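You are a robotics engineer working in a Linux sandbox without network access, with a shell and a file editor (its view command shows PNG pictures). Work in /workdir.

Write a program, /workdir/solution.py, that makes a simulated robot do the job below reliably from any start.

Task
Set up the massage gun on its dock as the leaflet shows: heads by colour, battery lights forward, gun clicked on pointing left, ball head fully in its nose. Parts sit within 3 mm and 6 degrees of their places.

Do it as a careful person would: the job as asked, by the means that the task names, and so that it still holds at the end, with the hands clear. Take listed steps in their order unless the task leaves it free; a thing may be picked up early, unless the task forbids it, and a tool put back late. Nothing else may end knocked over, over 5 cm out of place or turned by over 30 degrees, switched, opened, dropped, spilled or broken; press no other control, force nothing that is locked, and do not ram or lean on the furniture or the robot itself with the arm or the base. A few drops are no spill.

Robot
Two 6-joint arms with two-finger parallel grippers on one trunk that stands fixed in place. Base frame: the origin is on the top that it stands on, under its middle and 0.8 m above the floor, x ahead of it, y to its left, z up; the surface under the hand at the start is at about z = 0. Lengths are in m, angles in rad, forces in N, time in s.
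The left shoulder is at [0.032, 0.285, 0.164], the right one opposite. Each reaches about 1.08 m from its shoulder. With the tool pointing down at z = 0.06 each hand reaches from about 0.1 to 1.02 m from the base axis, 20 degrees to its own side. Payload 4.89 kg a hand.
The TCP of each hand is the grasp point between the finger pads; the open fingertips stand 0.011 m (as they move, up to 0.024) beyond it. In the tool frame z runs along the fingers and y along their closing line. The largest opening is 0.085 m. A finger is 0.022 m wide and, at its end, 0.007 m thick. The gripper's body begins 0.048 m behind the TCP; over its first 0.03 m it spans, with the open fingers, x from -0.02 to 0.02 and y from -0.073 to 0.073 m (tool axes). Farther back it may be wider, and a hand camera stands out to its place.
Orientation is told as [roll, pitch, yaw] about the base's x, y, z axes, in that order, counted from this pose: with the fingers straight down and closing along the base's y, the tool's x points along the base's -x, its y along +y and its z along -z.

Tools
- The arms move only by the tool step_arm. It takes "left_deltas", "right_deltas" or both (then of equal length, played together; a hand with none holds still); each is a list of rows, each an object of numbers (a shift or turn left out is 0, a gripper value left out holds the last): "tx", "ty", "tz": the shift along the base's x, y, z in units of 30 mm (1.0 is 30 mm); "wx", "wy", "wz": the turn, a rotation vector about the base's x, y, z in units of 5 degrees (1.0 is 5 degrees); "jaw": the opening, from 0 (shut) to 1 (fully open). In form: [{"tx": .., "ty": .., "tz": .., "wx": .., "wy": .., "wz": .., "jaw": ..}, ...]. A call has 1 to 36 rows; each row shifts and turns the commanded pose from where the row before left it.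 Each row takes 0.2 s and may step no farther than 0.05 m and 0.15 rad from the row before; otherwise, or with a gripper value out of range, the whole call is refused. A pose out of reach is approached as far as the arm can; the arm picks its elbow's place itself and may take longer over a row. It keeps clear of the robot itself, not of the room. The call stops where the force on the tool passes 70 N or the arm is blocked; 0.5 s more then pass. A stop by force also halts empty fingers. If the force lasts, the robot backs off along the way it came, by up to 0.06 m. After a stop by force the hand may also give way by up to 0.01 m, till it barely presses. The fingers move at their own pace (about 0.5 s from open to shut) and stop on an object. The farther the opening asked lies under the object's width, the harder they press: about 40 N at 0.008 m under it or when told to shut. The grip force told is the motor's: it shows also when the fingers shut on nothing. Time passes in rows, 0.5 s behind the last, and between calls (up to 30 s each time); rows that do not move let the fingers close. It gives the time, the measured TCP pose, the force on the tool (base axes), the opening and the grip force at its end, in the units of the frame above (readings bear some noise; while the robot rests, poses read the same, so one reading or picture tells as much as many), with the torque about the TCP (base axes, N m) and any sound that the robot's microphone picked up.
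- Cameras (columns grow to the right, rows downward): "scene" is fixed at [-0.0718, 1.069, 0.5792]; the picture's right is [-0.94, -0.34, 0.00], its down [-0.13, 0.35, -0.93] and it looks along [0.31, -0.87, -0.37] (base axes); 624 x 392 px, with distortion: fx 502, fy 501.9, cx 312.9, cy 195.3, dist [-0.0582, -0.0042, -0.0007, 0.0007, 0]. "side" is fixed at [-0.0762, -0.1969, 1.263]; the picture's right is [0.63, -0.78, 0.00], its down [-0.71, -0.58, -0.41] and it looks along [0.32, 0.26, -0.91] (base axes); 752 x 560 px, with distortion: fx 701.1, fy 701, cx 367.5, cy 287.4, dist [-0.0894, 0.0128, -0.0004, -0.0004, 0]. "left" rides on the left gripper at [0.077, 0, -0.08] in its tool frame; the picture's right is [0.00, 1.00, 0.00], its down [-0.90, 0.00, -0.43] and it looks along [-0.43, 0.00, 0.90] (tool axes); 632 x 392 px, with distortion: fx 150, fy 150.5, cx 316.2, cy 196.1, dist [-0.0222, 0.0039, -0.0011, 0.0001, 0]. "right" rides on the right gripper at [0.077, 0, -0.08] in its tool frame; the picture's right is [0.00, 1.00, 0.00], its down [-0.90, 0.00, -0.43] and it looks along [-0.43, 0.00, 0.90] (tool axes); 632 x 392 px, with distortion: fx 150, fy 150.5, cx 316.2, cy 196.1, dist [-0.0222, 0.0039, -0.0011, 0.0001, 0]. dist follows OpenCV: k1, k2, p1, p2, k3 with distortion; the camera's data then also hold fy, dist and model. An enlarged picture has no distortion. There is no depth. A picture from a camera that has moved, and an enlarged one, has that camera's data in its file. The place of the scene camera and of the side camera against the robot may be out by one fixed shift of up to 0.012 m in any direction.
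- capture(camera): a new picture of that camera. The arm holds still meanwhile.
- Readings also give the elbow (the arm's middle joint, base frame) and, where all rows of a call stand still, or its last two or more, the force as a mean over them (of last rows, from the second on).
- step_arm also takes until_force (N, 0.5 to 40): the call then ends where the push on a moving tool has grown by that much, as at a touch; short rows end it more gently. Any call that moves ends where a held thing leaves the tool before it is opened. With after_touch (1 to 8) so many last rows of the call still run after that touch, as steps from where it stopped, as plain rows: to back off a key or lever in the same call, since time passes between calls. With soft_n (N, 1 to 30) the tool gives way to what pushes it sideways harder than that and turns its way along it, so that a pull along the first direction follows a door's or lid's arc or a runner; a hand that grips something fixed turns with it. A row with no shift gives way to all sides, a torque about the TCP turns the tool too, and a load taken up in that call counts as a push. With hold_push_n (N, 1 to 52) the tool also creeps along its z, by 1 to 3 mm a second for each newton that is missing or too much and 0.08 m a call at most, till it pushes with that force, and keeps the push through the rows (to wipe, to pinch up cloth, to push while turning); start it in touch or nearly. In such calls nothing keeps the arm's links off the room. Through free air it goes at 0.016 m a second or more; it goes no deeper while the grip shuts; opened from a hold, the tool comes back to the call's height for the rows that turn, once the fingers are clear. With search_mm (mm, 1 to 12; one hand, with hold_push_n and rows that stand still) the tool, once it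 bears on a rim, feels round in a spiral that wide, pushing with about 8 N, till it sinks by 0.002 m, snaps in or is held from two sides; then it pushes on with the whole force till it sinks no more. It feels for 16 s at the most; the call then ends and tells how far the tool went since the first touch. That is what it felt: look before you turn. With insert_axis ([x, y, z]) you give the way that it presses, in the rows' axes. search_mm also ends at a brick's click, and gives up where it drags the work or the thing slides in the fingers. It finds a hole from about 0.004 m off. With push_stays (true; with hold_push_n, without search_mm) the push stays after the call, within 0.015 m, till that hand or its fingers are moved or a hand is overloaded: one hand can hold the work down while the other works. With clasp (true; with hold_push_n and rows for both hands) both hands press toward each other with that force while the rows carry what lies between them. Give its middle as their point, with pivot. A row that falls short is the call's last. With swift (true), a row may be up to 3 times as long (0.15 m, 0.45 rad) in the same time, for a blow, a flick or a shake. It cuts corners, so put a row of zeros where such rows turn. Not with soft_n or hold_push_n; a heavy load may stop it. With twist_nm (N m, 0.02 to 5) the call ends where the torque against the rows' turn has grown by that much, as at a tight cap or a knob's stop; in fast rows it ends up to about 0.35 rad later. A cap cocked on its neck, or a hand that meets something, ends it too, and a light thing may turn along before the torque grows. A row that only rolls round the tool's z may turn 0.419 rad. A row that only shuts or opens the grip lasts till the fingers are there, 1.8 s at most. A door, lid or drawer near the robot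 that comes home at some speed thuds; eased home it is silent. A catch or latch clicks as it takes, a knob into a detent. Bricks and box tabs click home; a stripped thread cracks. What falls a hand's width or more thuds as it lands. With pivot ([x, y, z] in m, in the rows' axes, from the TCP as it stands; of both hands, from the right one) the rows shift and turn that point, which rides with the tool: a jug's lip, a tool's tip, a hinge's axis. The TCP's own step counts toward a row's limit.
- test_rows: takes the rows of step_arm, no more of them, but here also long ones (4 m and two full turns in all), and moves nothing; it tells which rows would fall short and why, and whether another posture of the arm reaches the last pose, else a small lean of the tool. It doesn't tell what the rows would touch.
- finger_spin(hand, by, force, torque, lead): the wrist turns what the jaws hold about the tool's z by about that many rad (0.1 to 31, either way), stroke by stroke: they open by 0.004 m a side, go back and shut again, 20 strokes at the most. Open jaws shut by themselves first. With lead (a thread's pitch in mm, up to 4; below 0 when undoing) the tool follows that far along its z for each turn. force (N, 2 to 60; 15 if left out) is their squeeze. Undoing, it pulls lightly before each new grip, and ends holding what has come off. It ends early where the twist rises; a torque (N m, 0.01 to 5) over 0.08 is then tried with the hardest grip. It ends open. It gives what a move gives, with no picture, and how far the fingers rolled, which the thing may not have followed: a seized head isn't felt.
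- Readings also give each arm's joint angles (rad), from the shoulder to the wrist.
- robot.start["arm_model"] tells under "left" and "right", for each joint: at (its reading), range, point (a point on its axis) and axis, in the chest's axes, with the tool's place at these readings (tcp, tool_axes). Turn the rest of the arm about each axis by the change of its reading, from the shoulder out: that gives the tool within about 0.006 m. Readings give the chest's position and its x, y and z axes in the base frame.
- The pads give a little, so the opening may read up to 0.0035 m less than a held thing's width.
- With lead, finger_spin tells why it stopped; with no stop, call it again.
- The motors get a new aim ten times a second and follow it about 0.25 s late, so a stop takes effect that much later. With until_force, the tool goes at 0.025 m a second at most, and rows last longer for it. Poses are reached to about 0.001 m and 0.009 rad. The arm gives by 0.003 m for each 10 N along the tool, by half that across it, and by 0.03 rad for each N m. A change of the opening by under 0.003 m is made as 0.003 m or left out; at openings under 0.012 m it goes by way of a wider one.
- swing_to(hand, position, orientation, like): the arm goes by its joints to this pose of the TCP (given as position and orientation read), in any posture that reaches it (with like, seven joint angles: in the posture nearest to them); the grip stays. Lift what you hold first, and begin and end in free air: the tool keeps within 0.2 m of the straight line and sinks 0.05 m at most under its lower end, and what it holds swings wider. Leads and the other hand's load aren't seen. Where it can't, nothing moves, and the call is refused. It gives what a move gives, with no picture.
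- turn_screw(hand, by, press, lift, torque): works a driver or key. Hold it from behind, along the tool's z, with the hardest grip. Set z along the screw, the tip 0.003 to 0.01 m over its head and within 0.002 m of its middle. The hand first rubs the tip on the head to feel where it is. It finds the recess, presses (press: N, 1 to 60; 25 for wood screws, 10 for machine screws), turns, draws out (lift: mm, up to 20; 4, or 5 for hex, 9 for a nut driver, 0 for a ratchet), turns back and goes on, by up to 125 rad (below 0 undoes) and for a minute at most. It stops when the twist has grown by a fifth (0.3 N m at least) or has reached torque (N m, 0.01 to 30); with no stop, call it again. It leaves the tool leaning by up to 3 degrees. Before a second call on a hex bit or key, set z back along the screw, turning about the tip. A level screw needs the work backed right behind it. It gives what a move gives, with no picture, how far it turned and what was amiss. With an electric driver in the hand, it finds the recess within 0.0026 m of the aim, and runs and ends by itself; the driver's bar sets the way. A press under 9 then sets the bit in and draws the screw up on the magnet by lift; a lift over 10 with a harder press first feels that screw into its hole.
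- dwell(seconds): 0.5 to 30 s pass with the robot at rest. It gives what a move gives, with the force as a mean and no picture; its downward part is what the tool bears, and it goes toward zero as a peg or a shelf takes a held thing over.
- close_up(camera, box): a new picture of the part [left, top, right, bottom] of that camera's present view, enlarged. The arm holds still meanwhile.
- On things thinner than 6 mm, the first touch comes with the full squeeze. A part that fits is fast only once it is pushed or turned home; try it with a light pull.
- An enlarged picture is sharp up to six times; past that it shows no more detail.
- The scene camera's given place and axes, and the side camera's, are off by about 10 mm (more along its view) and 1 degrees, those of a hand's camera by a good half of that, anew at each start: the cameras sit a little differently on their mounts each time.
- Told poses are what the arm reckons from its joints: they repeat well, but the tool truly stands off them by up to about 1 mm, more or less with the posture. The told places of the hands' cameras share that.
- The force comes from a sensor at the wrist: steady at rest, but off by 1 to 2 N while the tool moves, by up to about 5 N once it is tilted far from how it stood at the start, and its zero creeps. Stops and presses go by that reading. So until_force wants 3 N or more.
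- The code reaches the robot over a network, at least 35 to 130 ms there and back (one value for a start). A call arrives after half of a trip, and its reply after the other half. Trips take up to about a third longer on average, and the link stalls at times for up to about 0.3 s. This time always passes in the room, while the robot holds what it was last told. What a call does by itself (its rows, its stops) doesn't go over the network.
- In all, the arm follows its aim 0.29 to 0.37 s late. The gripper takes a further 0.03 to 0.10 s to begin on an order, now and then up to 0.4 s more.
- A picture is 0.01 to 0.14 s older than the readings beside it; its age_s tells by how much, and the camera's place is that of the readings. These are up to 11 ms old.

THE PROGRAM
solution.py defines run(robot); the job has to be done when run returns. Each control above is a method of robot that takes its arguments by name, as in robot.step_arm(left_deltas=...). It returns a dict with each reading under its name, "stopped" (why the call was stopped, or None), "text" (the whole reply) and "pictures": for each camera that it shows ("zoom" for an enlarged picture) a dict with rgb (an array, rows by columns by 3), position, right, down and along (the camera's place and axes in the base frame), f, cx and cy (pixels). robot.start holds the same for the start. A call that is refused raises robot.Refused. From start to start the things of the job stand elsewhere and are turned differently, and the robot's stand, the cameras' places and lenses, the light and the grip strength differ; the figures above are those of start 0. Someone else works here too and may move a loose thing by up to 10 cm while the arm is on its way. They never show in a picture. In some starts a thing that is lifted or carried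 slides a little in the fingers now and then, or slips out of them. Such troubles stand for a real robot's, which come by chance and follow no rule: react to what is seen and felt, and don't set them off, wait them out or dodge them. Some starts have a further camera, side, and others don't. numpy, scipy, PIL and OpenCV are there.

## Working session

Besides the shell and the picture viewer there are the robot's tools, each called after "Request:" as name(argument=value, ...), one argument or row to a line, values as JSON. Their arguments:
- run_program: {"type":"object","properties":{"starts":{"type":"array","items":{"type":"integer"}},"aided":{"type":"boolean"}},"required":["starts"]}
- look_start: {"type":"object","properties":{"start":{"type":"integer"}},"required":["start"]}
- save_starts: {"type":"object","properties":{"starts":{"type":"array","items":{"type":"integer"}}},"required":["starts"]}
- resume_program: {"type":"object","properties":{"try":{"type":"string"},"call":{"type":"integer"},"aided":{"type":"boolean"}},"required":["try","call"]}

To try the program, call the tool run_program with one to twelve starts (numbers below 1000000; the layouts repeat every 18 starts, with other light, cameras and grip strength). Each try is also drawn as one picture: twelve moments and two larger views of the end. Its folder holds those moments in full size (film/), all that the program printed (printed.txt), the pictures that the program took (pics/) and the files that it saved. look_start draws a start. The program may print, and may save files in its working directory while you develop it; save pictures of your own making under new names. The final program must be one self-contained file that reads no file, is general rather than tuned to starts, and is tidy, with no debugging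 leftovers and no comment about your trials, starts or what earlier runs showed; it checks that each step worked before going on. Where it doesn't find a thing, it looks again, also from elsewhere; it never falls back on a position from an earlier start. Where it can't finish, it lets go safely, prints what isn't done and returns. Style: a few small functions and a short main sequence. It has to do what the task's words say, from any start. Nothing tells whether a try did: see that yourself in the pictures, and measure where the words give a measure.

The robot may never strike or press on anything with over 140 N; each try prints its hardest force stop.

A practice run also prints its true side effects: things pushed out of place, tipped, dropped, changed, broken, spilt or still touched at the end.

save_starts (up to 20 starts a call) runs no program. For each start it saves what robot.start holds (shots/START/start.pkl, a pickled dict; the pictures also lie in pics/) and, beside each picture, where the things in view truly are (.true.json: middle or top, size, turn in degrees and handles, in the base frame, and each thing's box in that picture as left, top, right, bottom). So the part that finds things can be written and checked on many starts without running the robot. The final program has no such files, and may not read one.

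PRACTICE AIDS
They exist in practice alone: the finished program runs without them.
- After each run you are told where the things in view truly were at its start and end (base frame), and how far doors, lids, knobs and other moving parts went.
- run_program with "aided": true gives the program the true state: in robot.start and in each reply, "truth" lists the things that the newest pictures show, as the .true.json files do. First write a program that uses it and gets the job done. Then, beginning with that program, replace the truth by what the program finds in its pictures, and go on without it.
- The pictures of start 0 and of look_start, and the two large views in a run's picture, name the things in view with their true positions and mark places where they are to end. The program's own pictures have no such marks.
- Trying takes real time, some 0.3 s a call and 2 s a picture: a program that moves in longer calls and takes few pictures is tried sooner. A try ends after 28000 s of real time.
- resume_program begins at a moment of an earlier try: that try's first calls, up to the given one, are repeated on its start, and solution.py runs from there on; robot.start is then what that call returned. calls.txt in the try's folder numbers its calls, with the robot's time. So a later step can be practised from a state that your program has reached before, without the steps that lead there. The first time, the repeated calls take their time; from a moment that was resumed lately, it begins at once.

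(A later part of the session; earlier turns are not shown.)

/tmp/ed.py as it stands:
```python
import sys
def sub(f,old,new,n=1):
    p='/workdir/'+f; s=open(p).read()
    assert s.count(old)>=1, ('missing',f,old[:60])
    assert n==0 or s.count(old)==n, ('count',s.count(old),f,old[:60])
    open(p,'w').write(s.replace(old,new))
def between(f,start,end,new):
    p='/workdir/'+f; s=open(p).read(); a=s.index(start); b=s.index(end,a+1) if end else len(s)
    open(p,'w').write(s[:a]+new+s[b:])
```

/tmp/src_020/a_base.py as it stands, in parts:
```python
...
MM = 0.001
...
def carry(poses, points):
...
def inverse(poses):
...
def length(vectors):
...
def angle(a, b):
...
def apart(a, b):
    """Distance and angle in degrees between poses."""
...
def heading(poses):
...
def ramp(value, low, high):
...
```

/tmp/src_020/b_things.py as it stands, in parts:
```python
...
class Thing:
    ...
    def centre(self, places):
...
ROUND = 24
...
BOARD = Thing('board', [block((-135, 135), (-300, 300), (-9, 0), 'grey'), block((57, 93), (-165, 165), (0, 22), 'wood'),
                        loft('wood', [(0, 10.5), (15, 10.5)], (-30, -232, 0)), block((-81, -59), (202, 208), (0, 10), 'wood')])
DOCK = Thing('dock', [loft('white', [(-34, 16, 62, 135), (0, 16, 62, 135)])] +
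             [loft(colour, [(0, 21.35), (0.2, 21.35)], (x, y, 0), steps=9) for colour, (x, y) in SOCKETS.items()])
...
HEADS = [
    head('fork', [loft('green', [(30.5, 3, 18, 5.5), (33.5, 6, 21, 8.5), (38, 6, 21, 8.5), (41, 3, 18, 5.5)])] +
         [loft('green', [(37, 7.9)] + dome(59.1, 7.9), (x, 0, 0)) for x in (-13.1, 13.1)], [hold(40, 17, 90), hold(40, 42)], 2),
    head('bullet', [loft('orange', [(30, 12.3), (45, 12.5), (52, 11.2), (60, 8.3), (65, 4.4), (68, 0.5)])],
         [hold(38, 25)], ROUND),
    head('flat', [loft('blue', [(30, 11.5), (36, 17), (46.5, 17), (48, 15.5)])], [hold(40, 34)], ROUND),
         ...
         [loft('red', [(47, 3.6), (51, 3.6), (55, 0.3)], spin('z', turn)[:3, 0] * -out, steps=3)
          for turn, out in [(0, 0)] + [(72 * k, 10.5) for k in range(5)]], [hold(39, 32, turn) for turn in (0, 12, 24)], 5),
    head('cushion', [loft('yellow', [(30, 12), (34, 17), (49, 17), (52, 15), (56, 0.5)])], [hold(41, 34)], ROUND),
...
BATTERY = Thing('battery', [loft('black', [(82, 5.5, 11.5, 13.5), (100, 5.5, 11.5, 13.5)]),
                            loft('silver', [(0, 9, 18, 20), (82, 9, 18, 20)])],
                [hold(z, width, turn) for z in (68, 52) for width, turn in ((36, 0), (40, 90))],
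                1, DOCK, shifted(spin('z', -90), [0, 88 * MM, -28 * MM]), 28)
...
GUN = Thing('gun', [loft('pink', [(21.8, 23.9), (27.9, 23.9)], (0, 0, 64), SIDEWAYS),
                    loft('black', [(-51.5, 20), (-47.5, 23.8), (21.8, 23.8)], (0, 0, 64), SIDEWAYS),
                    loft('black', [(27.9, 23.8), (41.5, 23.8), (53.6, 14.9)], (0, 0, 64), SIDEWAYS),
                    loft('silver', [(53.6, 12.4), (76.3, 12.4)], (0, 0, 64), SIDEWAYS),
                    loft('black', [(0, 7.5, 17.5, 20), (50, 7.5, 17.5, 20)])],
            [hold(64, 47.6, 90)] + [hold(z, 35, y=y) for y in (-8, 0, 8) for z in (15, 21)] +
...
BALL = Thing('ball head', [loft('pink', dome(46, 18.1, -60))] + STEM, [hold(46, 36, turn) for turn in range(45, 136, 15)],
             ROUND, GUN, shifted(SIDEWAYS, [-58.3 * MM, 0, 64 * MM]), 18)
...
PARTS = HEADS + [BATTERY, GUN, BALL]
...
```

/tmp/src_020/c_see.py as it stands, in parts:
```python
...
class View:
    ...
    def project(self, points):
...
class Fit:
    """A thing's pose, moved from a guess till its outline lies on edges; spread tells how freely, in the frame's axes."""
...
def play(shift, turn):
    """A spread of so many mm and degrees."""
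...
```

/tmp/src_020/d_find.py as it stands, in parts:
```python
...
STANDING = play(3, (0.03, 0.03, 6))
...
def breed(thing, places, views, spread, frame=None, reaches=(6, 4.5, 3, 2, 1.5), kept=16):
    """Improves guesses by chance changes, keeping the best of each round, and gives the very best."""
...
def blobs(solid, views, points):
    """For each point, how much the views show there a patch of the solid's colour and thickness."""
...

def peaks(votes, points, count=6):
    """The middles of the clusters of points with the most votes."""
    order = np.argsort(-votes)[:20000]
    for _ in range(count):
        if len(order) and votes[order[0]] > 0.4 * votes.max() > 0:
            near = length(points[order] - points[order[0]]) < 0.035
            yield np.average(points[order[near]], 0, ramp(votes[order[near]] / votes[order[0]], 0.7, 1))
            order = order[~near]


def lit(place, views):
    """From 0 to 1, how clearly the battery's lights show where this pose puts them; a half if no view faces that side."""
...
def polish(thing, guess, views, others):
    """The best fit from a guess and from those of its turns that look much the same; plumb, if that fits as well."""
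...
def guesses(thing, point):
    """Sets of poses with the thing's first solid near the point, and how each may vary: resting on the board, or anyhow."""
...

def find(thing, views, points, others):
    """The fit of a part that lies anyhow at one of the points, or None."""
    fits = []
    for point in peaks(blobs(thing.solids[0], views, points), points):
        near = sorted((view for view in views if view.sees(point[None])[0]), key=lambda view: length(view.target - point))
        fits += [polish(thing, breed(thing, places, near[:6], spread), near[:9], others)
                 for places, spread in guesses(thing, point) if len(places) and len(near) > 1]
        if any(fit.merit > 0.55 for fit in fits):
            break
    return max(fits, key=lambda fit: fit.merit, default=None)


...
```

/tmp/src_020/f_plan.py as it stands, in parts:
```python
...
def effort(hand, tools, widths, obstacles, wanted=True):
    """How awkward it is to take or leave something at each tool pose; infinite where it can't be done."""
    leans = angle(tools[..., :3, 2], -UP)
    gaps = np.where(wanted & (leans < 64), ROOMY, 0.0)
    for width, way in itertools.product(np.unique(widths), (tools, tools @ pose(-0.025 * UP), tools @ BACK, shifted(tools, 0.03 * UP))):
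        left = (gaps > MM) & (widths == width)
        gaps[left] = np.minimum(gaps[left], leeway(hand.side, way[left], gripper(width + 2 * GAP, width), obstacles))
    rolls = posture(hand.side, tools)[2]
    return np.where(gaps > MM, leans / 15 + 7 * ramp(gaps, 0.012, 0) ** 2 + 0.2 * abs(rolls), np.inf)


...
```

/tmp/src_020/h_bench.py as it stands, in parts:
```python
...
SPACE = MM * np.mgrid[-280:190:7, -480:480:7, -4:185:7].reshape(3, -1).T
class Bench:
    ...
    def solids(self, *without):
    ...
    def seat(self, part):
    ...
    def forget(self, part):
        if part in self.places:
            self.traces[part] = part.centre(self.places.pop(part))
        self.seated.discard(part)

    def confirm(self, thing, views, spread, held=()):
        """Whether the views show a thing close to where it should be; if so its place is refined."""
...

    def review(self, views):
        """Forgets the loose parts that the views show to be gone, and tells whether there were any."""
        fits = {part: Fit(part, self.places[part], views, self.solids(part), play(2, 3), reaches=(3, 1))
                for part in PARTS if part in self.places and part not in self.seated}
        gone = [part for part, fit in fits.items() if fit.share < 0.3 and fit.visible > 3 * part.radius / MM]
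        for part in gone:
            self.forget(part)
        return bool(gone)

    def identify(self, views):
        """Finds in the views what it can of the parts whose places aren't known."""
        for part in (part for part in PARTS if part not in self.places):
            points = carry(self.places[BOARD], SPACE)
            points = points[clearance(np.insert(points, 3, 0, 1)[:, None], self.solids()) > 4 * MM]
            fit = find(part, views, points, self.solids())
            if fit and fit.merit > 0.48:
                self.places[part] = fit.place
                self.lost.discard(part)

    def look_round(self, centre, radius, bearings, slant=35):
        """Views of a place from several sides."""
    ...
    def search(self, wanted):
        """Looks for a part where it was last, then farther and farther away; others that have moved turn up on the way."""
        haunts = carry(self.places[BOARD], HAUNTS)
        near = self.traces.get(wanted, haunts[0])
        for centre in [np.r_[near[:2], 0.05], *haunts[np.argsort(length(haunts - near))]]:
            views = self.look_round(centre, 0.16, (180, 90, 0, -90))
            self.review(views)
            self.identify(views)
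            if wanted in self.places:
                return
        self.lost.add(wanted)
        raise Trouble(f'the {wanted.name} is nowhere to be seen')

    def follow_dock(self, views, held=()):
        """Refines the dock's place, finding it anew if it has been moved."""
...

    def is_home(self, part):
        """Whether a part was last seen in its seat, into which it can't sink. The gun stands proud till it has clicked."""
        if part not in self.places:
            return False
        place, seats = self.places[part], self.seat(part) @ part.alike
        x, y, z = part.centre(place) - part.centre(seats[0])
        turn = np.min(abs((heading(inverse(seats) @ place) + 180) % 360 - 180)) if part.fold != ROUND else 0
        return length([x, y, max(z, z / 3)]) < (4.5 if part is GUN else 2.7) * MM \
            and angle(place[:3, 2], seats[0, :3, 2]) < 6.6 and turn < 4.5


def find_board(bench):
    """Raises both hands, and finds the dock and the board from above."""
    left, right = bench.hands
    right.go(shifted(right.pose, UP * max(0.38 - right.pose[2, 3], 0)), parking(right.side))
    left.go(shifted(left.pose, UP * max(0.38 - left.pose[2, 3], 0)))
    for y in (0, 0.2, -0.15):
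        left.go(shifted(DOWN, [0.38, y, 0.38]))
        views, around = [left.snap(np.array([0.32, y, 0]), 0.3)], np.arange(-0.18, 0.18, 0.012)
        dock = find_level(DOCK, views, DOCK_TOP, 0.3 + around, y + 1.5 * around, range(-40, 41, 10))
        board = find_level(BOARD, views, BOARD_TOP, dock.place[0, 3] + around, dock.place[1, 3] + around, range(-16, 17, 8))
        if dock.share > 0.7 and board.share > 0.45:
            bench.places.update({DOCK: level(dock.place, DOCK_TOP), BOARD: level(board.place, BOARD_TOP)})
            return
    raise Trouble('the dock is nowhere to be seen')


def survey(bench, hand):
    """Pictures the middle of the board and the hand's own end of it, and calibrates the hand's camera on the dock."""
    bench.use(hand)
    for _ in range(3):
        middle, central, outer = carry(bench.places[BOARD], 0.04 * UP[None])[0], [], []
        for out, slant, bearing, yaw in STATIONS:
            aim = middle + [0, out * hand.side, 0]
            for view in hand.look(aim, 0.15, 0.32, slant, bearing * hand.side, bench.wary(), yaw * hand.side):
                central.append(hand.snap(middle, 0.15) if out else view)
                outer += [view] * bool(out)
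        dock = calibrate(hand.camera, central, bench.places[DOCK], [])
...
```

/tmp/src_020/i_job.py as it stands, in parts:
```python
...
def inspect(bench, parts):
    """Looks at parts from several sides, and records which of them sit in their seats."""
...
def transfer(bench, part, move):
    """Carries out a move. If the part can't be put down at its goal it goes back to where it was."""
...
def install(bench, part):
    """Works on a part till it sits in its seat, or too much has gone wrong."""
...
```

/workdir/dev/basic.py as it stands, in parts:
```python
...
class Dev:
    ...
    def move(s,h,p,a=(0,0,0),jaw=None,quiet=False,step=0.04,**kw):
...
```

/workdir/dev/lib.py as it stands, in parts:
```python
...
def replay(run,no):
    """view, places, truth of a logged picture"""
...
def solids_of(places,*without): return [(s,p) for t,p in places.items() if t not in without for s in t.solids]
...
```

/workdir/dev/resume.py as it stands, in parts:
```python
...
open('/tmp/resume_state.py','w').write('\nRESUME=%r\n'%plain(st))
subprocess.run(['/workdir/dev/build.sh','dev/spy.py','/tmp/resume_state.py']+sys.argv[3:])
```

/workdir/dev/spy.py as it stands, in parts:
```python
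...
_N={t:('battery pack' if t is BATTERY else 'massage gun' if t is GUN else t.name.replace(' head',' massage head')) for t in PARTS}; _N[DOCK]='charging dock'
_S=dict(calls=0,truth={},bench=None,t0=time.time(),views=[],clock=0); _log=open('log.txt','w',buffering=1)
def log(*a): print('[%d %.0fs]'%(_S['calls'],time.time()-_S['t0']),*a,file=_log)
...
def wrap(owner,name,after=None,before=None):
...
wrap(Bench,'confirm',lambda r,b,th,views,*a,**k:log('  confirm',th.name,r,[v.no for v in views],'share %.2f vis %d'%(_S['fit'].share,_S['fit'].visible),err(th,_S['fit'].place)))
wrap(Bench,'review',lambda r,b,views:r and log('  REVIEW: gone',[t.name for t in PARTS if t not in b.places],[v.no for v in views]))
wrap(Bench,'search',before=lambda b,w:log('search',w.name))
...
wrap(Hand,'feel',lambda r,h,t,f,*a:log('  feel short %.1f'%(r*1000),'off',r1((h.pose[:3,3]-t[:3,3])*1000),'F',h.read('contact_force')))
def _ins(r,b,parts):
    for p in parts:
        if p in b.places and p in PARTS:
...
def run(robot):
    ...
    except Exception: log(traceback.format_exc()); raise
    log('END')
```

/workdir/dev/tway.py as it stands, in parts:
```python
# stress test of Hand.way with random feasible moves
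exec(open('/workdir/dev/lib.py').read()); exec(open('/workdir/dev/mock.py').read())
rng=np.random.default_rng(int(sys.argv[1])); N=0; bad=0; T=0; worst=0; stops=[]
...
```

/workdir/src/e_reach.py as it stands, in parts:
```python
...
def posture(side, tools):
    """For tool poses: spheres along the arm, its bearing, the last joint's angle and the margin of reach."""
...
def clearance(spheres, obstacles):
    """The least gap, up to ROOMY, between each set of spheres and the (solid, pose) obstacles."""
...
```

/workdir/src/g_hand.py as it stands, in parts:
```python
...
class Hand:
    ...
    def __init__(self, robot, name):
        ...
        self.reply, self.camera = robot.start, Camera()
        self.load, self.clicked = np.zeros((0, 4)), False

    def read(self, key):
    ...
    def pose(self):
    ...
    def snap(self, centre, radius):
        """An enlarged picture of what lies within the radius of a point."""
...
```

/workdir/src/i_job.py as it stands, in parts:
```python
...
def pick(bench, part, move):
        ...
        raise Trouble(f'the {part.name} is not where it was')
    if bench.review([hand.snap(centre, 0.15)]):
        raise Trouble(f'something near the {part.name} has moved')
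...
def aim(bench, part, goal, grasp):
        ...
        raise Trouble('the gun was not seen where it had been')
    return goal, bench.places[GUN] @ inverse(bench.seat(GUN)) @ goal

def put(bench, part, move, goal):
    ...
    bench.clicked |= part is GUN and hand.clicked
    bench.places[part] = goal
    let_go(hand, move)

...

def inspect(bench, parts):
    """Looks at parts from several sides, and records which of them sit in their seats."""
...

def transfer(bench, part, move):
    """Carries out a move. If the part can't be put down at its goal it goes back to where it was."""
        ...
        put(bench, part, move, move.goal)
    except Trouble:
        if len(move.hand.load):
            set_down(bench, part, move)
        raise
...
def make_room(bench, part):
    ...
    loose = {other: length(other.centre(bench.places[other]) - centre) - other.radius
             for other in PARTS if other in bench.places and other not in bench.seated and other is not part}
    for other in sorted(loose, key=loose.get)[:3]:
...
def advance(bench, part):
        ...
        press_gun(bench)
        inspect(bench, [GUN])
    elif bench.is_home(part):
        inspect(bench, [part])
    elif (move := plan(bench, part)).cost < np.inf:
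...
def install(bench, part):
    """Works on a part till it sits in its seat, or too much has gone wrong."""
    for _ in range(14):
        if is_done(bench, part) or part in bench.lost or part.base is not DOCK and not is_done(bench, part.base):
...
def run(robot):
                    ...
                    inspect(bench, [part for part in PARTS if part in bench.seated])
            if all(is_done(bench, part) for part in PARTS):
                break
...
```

```bash
cd /workdir && grep -H "ball head" runs/020*/log.txt | grep -E "inspected|confirm" | sed 's/runs.020_start//; s/.log.txt//' | cut -c1-200; sed -n '/make_room\|MOVE battery/,+14p' runs/020_start203/log.txt | cut -c1-190 | head -60
```

```text
200:[250 888s]   confirm ball head True [250] share 0.93 vis 203 err [0.5, -0.8, 0.0] tilt 89.6/90
200:[270 948s]   confirm ball head True [268, 270] share 0.88 vis 341 err [0.6, 0.1, 0.2] tilt 93.5/94
200:[270 948s]   inspected ball head seated [-0.2, 0.6, -1.5] tilt 3.6 yaw -0.4 | true [0.265, 0.128, 0.159] 41.0 94 [-1.4, 1.0, -0.6]
200:[276 965s]   confirm ball head True [272, 274, 276] share 0.88 vis 243 err [0.5, 0.4, 0.5] tilt 94.0/94
200:[276 965s]   inspected ball head seated [0.1, 0.4, -1.4] tilt 4.2 yaw 0.2 | true [0.265, 0.128, 0.159] 41.0 94 [0.8, 0.4, 0.3]
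203:[341 1144s]   confirm ball head True [341] share 0.92 vis 202 err [1.2, -1.5, -0.5] tilt 89.5/90
203:[359 1199s]   confirm ball head True [357, 359] share 0.89 vis 353 err [0.4, -1.1, 0.5] tilt 94.7/94
203:[359 1199s]   inspected ball head seated [0.1, 1.5, -0.5] tilt 4.6 yaw 0.1 | true [0.266, 0.079, 0.159] 124.0 94 [0.4, -0.5, 0.8]
203:[365 1214s]   confirm ball head True [361, 363, 365] share 0.86 vis 177 err [0.4, -1.6, -0.4] tilt 93.7/94
203:[365 1214s]   inspected ball head seated [0.4, 0.3, -1.6] tilt 3.5 yaw 0.2 | true [0.266, 0.079, 0.159] 124.0 94 [0.1, 0.2, 0.1]
206:[235 851s]   confirm ball head True [235] share 0.88 vis 202 err [-0.0, 0.7, -0.0] tilt 89.7/90
206:[253 913s]   confirm ball head True [251, 253] share 0.89 vis 325 err [-0.4, 0.2, -1.2] tilt 92.6/94
206:[253 913s]   inspected ball head seated [0.9, -0.4, -1.3] tilt 2.8 yaw 2.3 | true [0.267, 0.129, 0.16] 104.0 94 [-1.0, 0.3, -0.2]
206:[259 929s]   confirm ball head True [255, 257, 259] share 0.90 vis 272 err [-1.2, 0.6, -0.5] tilt 93.5/94
206:[259 929s]   inspected ball head seated [1.0, 0.2, -1.7] tilt 3.5 yaw 1.4 | true [0.267, 0.129, 0.16] 104.0 94 [0.7, 0.7, 0.2]
206:[337 1183s]   confirm ball head True [333, 335, 337] share 0.86 vis 177 err [-0.9, 0.7, 0.0] tilt 95.0/96
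206:[337 1183s]   inspected ball head seated [-1.2, 1.7, -2.4] tilt 5.5 yaw 1.7 | true [0.265, 0.131, 0.159] 153.0 96 [0.7, 1.2, 2.3]
207:[309 1055s]   confirm ball head True [309] share 0.93 vis 201 err [-0.0, -1.0, -0.3] tilt 89.8/90
207:[330 1107s]   confirm ball head True [328, 330] share 0.87 vis 349 err [0.5, -0.3, -0.9] tilt 93.0/94
207:[330 1107s]   inspected ball head seated [-0.1, 1.1, -1.4] tilt 3.1 yaw 1.3 | true [0.265, 0.129, 0.16] 84.0 94 [-0.8, 0.1, 1.1]
207:[336 1123s]   confirm ball head True [332, 334, 336] share 0.87 vis 243 err [0.1, 0.3, 0.3] tilt 93.7/94
207:[336 1123s]   inspected ball head seated [0.3, 1.0, -1.1] tilt 4.0 yaw 1.1 | true [0.265, 0.129, 0.16] 84.0 94 [1.2, 0.4, 0.2]
209:[238 887s]   confirm ball head True [238] share 0.90 vis 201 err [-0.4, 0.3, 0.6] tilt 89.5/90
209:[256 943s]   confirm ball head True [254, 256] share 0.94 vis 317 err [-0.9, 0.0, 1.0] tilt 93.5/94
209:[256 943s]   inspected ball head seated [0.2, 0.1, -1.5] tilt 3.5 yaw -2.3 | true [0.266, 0.129, 0.159] 81.0 94 [-1.1, 0.9, 0.0]
209:[262 961s]   confirm ball head True [258, 260, 262] share 0.88 vis 275 err [-1.0, 0.6, 0.6] tilt 93.7/94
209:[262 961s]   inspected ball head seated [0.5, 0.6, -1.3] tilt 3.7 yaw -2.9 | true [0.266, 0.129, 0.159] 81.0 94 [0.7, 0.6, 0.5]
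210:[269 880s]   confirm ball head True [269] share 0.93 vis 201 err [0.9, 1.3, 0.3] tilt 89.8/90
210:[290 933s]   confirm ball head True [288, 290] share 0.95 vis 329 err [0.8, 1.6, -1.1] tilt 93.6/94
210:[290 933s]   inspected ball head seated [0.2, 0.1, -2.2] tilt 3.7 yaw 0.1 | true [0.266, 0.028, 0.16] 106.0 94 [-1.7, -0.6, -0.0]
210:[296 954s]   confirm ball head True [292, 294, 296] share 0.82 vis 225 err [0.5, 2.0, -0.6] tilt 95.1/94
210:[296 954s]   inspected ball head seated [0.7, 0.7, -1.1] tilt 5.3 yaw 0.8 | true [0.266, 0.028, 0.16] 106.0 94 [1.4, -0.5, 0.5]
214:[283 989s]   confirm ball head True [283] share 0.99 vis 193 err [-0.5, -0.0, -0.1] tilt 89.7/90
214:[303 1062s]   confirm ball head True [301, 303] share 0.91 vis 319 err [0.1, -0.4, 0.1] tilt 93.8/94
214:[303 1062s]   inspected ball head seated [0.3, 0.7, -1.1] tilt 3.8 yaw -1.1 | true [0.266, 0.179, 0.16] 98.0 94 [-0.3, 0.3, 1.0]
214:[309 1079s]   confirm ball head True [305, 307, 309] share 0.90 vis 292 err [0.2, -0.2, -0.5] tilt 93.8/94
214:[309 1079s]   inspected ball head seated [0.6, 0.6, -1.6] tilt 3.7 yaw -1.3 | true [0.266, 0.179, 0.16] 98.0 94 [0.7, 0.6, 0.3]
215:[274 899s]   confirm ball head True [274] share 0.91 vis 203 err [-0.1, -0.6, 0.2] tilt 89.5/90
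215:[292 946s]   confirm ball head True [290, 292] share 0.86 vis 372 err [0.2, -0.5, 0.1] tilt 94.2/94
215:[292 946s]   inspected ball head seated [0.1, 0.8, -1.8] tilt 4.3 yaw 1.3 | true [0.265, 0.129, 0.16] 113.0 94 [-0.5, 0.1, 1.2]
215:[298 963s]   confirm ball head True [294, 296, 298] share 0.90 vis 235 err [-0.0, -0.1, -0.9] tilt 93.9/94
215:[298 963s]   inspected ball head seated [0.3, 1.4, -2.1] tilt 4.0 yaw 1.7 | true [0.265, 0.129, 0.16] 113.0 94 [0.3, 0.4, 0.5]
[66 330s] == MOVE battery right cost 0.5 w 36 lean 0/0 from [0.332, 0.127, 0.059] to [0.389, -0.307, 0.059] cam [-1.0, -0.0, 0.0]
[69 340s]   confirm battery True [69] share 0.92 vis 319 err [-0.4, -0.4, -0.3] tilt 0.0/0 dyaw 0.8
[74 346s]   feel short 0.9 off [-0.8, -0.2, -0.5] F [-0.2, 0.1, 0.7]
[76 352s]   picked w 0.036 grip 31.0
[78 360s]   gauge [78] shares [0.76, 0.75] vis 406 tip shift [-1.0, -1.1, -0.9] rot [-0.2, 0.3, -0.2] err [0.1, -0.9, 0.5] tilt 0.4/0 dyaw 0.6
[80 372s]   feel short 4.2 off [0.6, -0.1, 4.2] F [0.3, 0.4, -0.7]
[82 374s] search battery
[90 392s]   find battery 4 merit 0.47 err [41.0, 249.6, -32.5] tilt 85.6/0 dyaw 92.2 at [0.43, -0.056, 0.027]
[98 418s]   find battery 4 merit 0.32 err [-91.7, 83.2, -7.2] tilt 127.5/0 dyaw 51.8 at [0.297, -0.223, 0.052]
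[106 443s]   find battery 4 merit 0.74 err [0.6, -1.2, -0.1] tilt 0.0/0 dyaw -1.1 at [0.39, -0.307, 0.059]
[106 443s] == MOVE bullet head right cost 11.9 w 25 lean 30/60 from [0.335, 0.087, 0.021] to [0.294, -0.146, 0.059] cam [-0.3, -0.4, 0.9]
[107 446s] !! TROUBLE in pick : the right hand has no clear way
[107 446s] == MOVE bullet head right cost 11.9 w 25 lean 30/60 from [0.335, 0.087, 0.021] to [0.294, -0.146, 0.059] cam [-0.3, -0.4, 0.9]
[108 447s] !! TROUBLE in pick : the right hand has no clear way
[108 448s] == MOVE bullet head right cost 11.9 w 25 lean 30/60 from [0.335, 0.087, 0.021] to [0.294, -0.146, 0.059] cam [-0.3, -0.4, 0.9]
[213 699s] == MOVE battery right cost 1.0 w 36 lean 0/0 from [0.39, -0.307, 0.059] to [0.264, -0.014, 0.065] cam [1.0, 0.0, 0.0]
[216 705s]   confirm battery True [216] share 0.98 vis 361 err [0.4, -0.9, -0.1] tilt 0.0/0 dyaw -0.3
[219 710s]   feel short 1.0 off [0.4, 0.1, 0.9] F [0.3, 0.4, 1.1]
[221 715s]   picked w 0.036 grip 31.6
[223 726s]   gauge [223] shares [0.65, 0.55] vis 397 tip shift [-0.6, 1.7, -0.1] rot [-0.8, -0.6, 0.1] err [-0.4, -1.2, 0.6] tilt 1.2/1 dyaw -0.2
[224 727s]   confirm dock True [224] share 1.00 vis 854 err [-0.4, -1.1, 0.2] tilt 0.1/0 dyaw 0.0
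[226 742s]   feel short 4.9 off [-0.1, -0.1, 4.9] F [0.2, 0.5, 0.3]
[232 759s]   confirm dock True [230, 232] share 0.97 vis 1332 err [-0.7, -1.6, -0.2] tilt 0.1/0 dyaw -0.0
[232 759s]   confirm battery True [230, 232] share 0.95 vis 489 err [-0.5, -0.7, -0.7] tilt 0.1/0 dyaw -0.4
[232 759s]   inspected battery seated [0.1, -0.2, -0.3] tilt 0.0 yaw -0.4 | true [0.265, -0.013, 0.065] -90.0 0 
[232 761s] == MOVE gun right cost 11.1 w 35 lean 4/0 from [0.328, -0.362, 0.032] to [0.389, -0.342, 0.033] cam [-1.0, -0.0, -0.0]
[235 769s]   confirm gun True [235] share 0.81 vis 395 err [-1.2, -1.7, 0.3] tilt 86.1/86 dyaw -0.5
[238 773s]   feel short 1.1 off [0.1, 0.8, -0.7] F [0.2, 0.3, 0.9]
[240 780s]   picked w 0.036 grip 34.3
[242 794s]   gauge [242] shares [0.83, 0.81] vis 209 tip shift [1.4, -0.7, -0.2] rot [-0.3, 2.9, 0.7] err [0.4, -1.8, -1.0] tilt 92.7/94 dyaw -0.6
```

```bash
cd /workdir && cat > /tmp/t2.py <<'EOF'
exec(open('/workdir/dev/lib.py').read())
ims=[]
for n in range(83,107):
    try: v=replay('020_start203',n)
    except Exception: continue
    print(n,v.s['hand'],v.target.round(3),v.pose[:3,3].round(3)); im=(v.raw[...,::-1]*255).astype(np.uint8).copy()
    p=v.project(np.array([0.39,-0.307,0.059])); cv2.circle(im,tuple(p.astype(int)),30,(0,255,255),1); cv2.putText(im,str(n),(5,20),0,.7,(0,0,255),2); ims.append(cv2.resize(im,(474,294)))
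cv2.imwrite('/workdir/view/a.png',np.vstack([np.hstack(ims[i:i+4]) for i in range(0,12,4)]))
EOF
python3 /tmp/t2.py
```

```text
84 right [ 0.389 -0.307  0.05 ] [ 0.249 -0.31   0.356]
86 right [ 0.389 -0.307  0.05 ] [ 0.39  -0.116  0.326]
88 right [ 0.389 -0.307  0.05 ] [ 0.529 -0.308  0.354]
90 right [ 0.389 -0.307  0.05 ] [ 0.391 -0.502  0.326]
92 right [ 0.439 -0.301  0.049] [ 0.3   -0.304  0.354]
94 right [ 0.439 -0.301  0.049] [ 0.441 -0.108  0.324]
96 right [ 0.439 -0.301  0.049] [ 0.58  -0.303  0.353]
98 right [ 0.439 -0.301  0.049] [ 0.44  -0.53   0.374]
100 right [ 0.319 -0.302  0.049] [ 0.144 -0.219  0.323]
102 right [ 0.319 -0.302  0.049] [ 0.321 -0.109  0.324]
104 right [ 0.319 -0.302  0.049] [ 0.514 -0.303  0.322]
106 right [ 0.319 -0.302  0.049] [ 0.32  -0.497  0.324]
```

View /workdir/view/a.png

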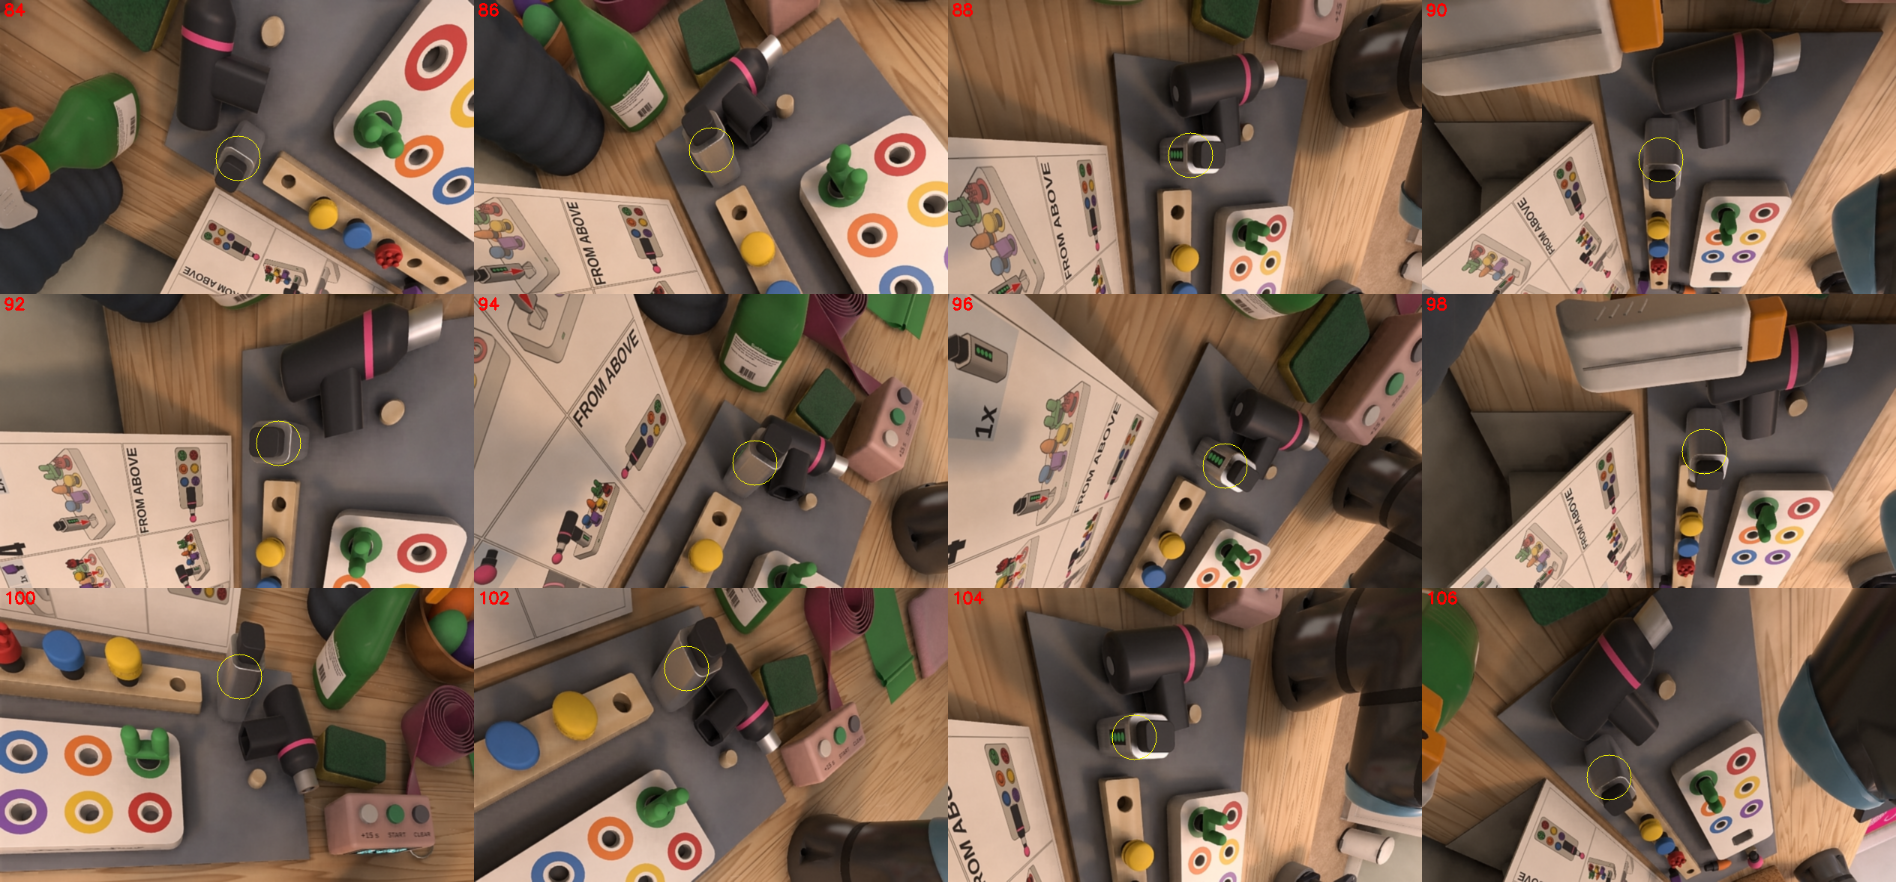

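```bash
cd /workdir && cat > /tmp/t2.py <<'EOF'
exec(open('/workdir/dev/lib.py').read())
for group in ((84,86,88,90),(92,94,96,98),(100,102,104,106)):
    V=[replay('020_start203',n) for n in group]; P=V[0].places; ob=solids_of(P)
    pts=carry(P[BOARD],SPACE); pts=pts[clearance(np.insert(pts,3,0,1)[:,None],ob)>4*MM]
    votes=blobs(BATTERY.solids[0],V,pts); cap=np.array([0.39,-0.307,0.1])
    print(group,'true vote %.2f max %.2f'%(votes[length(pts-cap)<0.008].max(),votes.max()))
    for p in peaks(votes,pts,10): print('   ',p.round(3),'%.2f'%votes[length(pts-p).argmin()],'d %.0f'%(length(p-cap)*1000))
    t=time.time()
    for places,spread in guesses(BATTERY,cap+0.003):
        f=polish(BATTERY,breed(BATTERY,places,V,spread),V,ob); print('   from cap: merit %.2f'%f.merit,BATTERY.centre(f.place).round(3),'%.1fs'%(time.time()-t))
EOF
python3 /tmp/t2.py
```

```text
(84, 86, 88, 90) true vote 0.45 max 0.50
    [ 0.427 -0.003  0.029] 0.49 d 314
    [ 0.339 -0.148  0.028] 0.49 d 181
    [ 0.338 -0.103  0.032] 0.43 d 221
    [ 0.34  -0.195  0.03 ] 0.46 d 142
    [ 0.504 -0.247  0.058] 0.48 d 135
    [ 0.36  -0.119  0.152] 0.44 d 198
    [ 0.237 -0.204  0.048] 0.47 d 191
    [ 0.392 -0.309  0.094] 0.41 d 7
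    [ 0.364 -0.248  0.137] 0.33 d 74
    [ 0.421 -0.029  0.047] 0.43 d 285
   from cap: merit 0.82 [ 0.389 -0.307  0.058] 0.6s
   from cap: merit 0.40 [ 0.386 -0.298  0.139] 1.1s
(92, 94, 96, 98) true vote 0.44 max 0.49
    [ 0.341 -0.182  0.029] 0.49 d 152
    [ 0.343 -0.129  0.03 ] 0.45 d 197
    [ 0.428 -0.2    0.027] 0.44 d 135
    [ 0.339 -0.227  0.03 ] 0.44 d 118
    [ 0.378 -0.249  0.138] 0.29 d 71
    [ 0.431 -0.154  0.127] 0.46 d 161
    [ 0.393 -0.309  0.094] 0.44 d 7
    [ 0.504 -0.247  0.059] 0.45 d 135
    [ 0.428 -0.14   0.027] 0.42 d 186
    [ 0.2   -0.357  0.086] 0.44 d 197
   from cap: merit 0.80 [ 0.389 -0.308  0.058] 0.6s
   from cap: merit 0.32 [ 0.397 -0.268  0.106] 1.1s
(100, 102, 104, 106) true vote 0.46 max 0.49
    [ 0.393 -0.307  0.096] 0.46 d 5
    [ 0.334 -0.139  0.102] 0.30 d 177
    [ 0.334 -0.101  0.105] 0.42 d 214
    [ 0.052 -0.063  0.074] 0.44 d 418
    [ 0.235 -0.203  0.048] 0.45 d 193
    [ 0.325 -0.333  0.179] 0.45 d 105
    [ 0.341 -0.167  0.031] 0.44 d 163
    [ 0.332 -0.262  0.101] 0.44 d 73
    [ 0.339 -0.118  0.035] 0.40 d 206
    [ 0.427 -0.221  0.026] 0.43 d 119
   from cap: merit 0.74 [ 0.39  -0.307  0.059] 0.6s
   from cap: merit 0.37 [ 0.377 -0.3    0.135] 1.1s
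```

```bash
cd /workdir && cat > /tmp/e2.py <<'EOF'
exec(open('/workdir/dev/ed.py').read())
# finder: more candidates, last known place first
sub('src/d_find.py','def peaks(votes, points, count=6):','def peaks(votes, points, count=12):')
sub('src/d_find.py','order = np.argsort(-votes)[:20000]','order = np.argsort(-votes)[:40000]')
sub('src/d_find.py','''def find(thing, views, points, others):
    """The fit of a part that lies anyhow at one of the points, or None."""
    fits = []
    for point in peaks(blobs(thing.solids[0], views, points), points):''','''def find(thing, views, points, others, hints):
    """The fit of a part that lies anyhow at one of the hinted or other points, or None."""
    fits = []
    for point in itertools.chain(hints, peaks(blobs(thing.solids[0], views, points), points)):''')
sub('src/d_find.py','if any(fit.merit > 0.55 for fit in fits):','if any(fit.merit > 0.58 for fit in fits):')
sub('src/h_bench.py','self.traces[part] = part.centre(self.places.pop(part))','self.traces[part] = carry(self.places.pop(part), part.solids[0].middle[None])')
sub('src/h_bench.py','fit = find(part, views, points, self.solids())','fit = find(part, views, points, self.solids(), self.traces.get(part, []))')
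sub('src/h_bench.py','near = self.traces.get(wanted, haunts[0])','near = self.traces.get(wanted, haunts)[0]')
sub('src/h_bench.py','fit.merit > 0.48','fit.merit > 0.5')
# review
between('src/h_bench.py','    def review(self, views):','    def identify(','''    def loose(self):
        return [part for part in PARTS if part in self.places and part not in self.seated]

    def review(self, parts, views):
        """Forgets those of the parts that the views show to be gone, and tells whether there were any."""
        fits = {part: Fit(part, self.places[part], views, self.solids(part), play(2, 3), reaches=(3, 1)) for part in parts}
        gone = [part for part, fit in fits.items() if fit.share < 0.3 and fit.visible > 3 * part.radius / MM]
        for part in gone:
            self.forget(part)
        return bool(gone)

''')
sub('src/h_bench.py','self.review(views)','self.review(self.loose(), views)')
sub('src/i_job.py','bench.review([hand.snap(centre, 0.15)])','bench.review(bench.loose(), [hand.snap(centre, 0.15)])')
sub('src/i_job.py','''             for other in PARTS if other in bench.places and other not in bench.seated and other is not part}''','''             for other in bench.loose() if other is not part}''')
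between('src/h_bench.py','    def is_home(self, part):','def find_board(','''    def nose(self):
        """The ball head's seat in the gun as the gun was last seen."""
        return self.places[GUN] @ inverse(GUN.seat) @ BALL.seat

    def is_home(self, part):
        """Whether a part was last seen in its seat, into which it can't sink. The gun stands proud till it has clicked."""
        if part not in self.places or part is BALL and (inverse(self.nose()) @ self.places[part])[2, 3] > 1.6 * MM:
            return False
        place, seats = self.places[part], self.seat(part) @ part.alike
        x, y, z = part.centre(place) - part.centre(seats[0])
        turn = np.min(abs((heading(inverse(seats) @ place) + 180) % 360 - 180)) if part.fold != ROUND else 0
        return length([x, y, max(z, z / 3)]) < (4.5 if part is GUN else 2.8) * MM \\
            and angle(place[:3, 2], seats[0, :3, 2]) < 6.6 and turn < 4.2


''')
sub('src/i_job.py','return goal, bench.places[GUN] @ inverse(bench.seat(GUN)) @ goal','return goal, bench.nose()')
sub('src/i_job.py','    bench.places[part] = goal\n','    bench.places[part] = entry\n')
between('src/i_job.py','def inspect(bench, parts):','def transfer(','''def inspect(bench, part):
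    """Looks at a part from two sides, and records whether it sits in its seat."""
    centre = part.centre(bench.places[part])
    views = bench.look_round(centre, 0.115, (180, 70 * np.sign(centre[1] - bench.places[DOCK][1, 3])), 42)
    bench.follow_dock(views)
    bench.seated.discard(part)
    if part is BALL:
        bench.confirm(GUN, views, STANDING)
    there = bench.confirm(part, views, play(3, 6) if part is BALL else STANDING)
    if not there or part is BATTERY and lit(bench.places[part], views) < 0.3:
        bench.forget(part)
    elif bench.is_home(part):
        bench.seated.add(part)
    bench.review(bench.loose(), views)


def look_over(bench):
    """Makes sure that the seated parts are all still there. The battery, half hidden, is there if the gun is."""
    with contextlib.suppress(Trouble):
        views = bench.look_round(bench.places[DOCK][:3, 3] + [0, 0.02, 0.05], 0.16, (180, -90, 0), 42)
        bench.follow_dock(views)
        bench.review([part for part in PARTS if part in bench.seated and part is not BATTERY], views)


''')
sub('src/i_job.py','''    except Trouble:
        if len(move.hand.load):''','''    except Trouble:
        move.hand.mishaps += [move.start @ move.grasp, move.goal @ move.grasp]
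        if len(move.hand.load):''')
sub('src/g_hand.py','self.load, self.clicked = np.zeros((0, 4)), False','self.load, self.clicked, self.mishaps = np.zeros((0, 4)), False, []')
sub('src/f_plan.py','''    rolls = posture(hand.side, tools)[2]
    return np.where(gaps > MM, leans / 15 + 7 * ramp(gaps, 0.012, 0) ** 2 + 0.2 * abs(rolls), np.inf)''','''    rolls = posture(hand.side, tools)[2]
    ill_luck = sum((off < 0.03) * ramp(turned, 60, 0) for off, turned in (apart(tools, tool) for tool in hand.mishaps))
    return np.where(gaps > MM, leans / 15 + 7 * ramp(gaps, 0.012, 0) ** 2 + 0.2 * abs(rolls) + ill_luck, np.inf)''')
sub('src/f_plan.py','''"""How awkward it is to take or leave something at each tool pose; infinite where it can't be done."""''','''"""How awkward it is to take or leave something at each tool pose, more so after mishaps; infinite if impossible."""''')
sub('src/i_job.py','inspect(bench, [GUN])','inspect(bench, GUN)')
sub('src/i_job.py','inspect(bench, [part])','inspect(bench, part)')
sub('src/i_job.py','for _ in range(14):','for _ in range(12):')
between('src/i_job.py','        for _ in range(3):\n            for part in PARTS:','            if all(is_done','''        for _ in range(2):
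            for part in 2 * HEADS + 2 * [BATTERY, GUN, BALL]:
                install(bench, part)
            look_over(bench)
''')
sub('src/b_things.py',"[(72 * k, 10.5) for k in range(5)]","[(72 * k + 1.5, 10.5) for k in range(5)]")
# spy
sub('dev/spy.py',"wrap(Bench,'review',lambda r,b,views:","wrap(Bench,'review',lambda r,b,parts,views:")
sub('dev/spy.py',"def _ins(r,b,parts):\n    for p in parts:","def _ins(r,b,part):\n    for p in [part]:")
sub('dev/spy.py',"    log('END')","    log('TRUE',{n[:4]:(t['centre'],t['yaw'],t['tilt']) for n,t in _S['truth'].items() if n in _N.values()}); log('END')")
EOF
python3 /tmp/e2.py && dev/build.sh dev/spy.py; grep -h " find " runs/020*/log.txt runs/01[5-9]*/log.txt | sed 's/.*find //' | awk '{for(i=1;i<=NF;i++) if($i=="merit") print $(i+1), $0}' | sort -n | head -12 | cut -c1-140; grep -n "tfind\|find(" dev/tfind.py
```

```text
1351 solution.py
0.27 battery 4 merit 0.27 err [199.8, -327.4, -11.7] tilt 11.6/0 dyaw 102.1 at [0.465, -0.289, 0.053]
0.32 battery 4 merit 0.32 err [-91.7, 83.2, -7.2] tilt 127.5/0 dyaw 51.8 at [0.297, -0.223, 0.052]
0.35 battery 4 merit 0.35 err [-3.5, 2.3, -3.2] tilt 0.0/0 dyaw -39.6 at [0.262, 0.04, 0.062]
0.38 battery 4 merit 0.38 err [1.7, -0.9, -4.4] tilt 0.0/0 dyaw 94.4 at [0.267, 0.037, 0.061]
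0.40 battery 4 merit 0.40 err [0.0, 1.1, 5.2] tilt 0.0/0 dyaw -30.2 at [0.265, 0.039, 0.07]
0.43 battery 4 merit 0.43 err [-1.0, 0.5, -4.1] tilt 0.0/0 dyaw -175.2 at [0.264, 0.039, 0.061]
0.43 battery 4 merit 0.43 err [5.5, -0.0, 0.2] tilt 4.7/0 dyaw -136.9 at [0.271, 0.038, 0.065]
0.47 battery 4 merit 0.47 err [41.0, 249.6, -32.5] tilt 85.6/0 dyaw 92.2 at [0.43, -0.056, 0.027]
0.51 battery 4 merit 0.51 err [0.0, 0.6, -2.4] tilt 0.0/0 dyaw 2.4 at [0.265, 0.039, 0.063]
0.56 gun 22 merit 0.56 err [0.7, 0.6, -0.7] tilt 86.8/86 dyaw 0.2 at [0.353, -0.306, 0.031]
0.58 bullet head 22 merit 0.58 err [0.7, -1.7, 0.1] tilt 90.1/90 at [0.335, 0.087, 0.021]
0.58 gun 22 merit 0.58 err [1.3, -2.3, -0.8] tilt 86.1/86 dyaw 0.3 at [0.25, -0.321, 0.031]
8:        t=time.time(); fit=find(th,V[1:],pts,others); tr=D['truth'].get(NAMES[th])
```

```bash
cd /workdir && python3 - <<'EOF'
exec(open('/workdir/dev/ed.py').read())
sub('src/h_bench.py','''        if part not in self.places or part is BALL and (inverse(self.nose()) @ self.places[part])[2, 3] > 1.6 * MM:
            return False
''','''        if part not in self.places or part.base not in self.places:
            return False
        if part is BALL and (inverse(self.nose()) @ self.places[part])[2, 3] > 1.6 * MM:
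            return False
''')
sub('dev/tfind.py','find(th,V[1:],pts,others)','find(th,V[1:],pts,others,[])')
EOF
dev/build.sh dev/spy.py
```

```text
1353 solution.py
```

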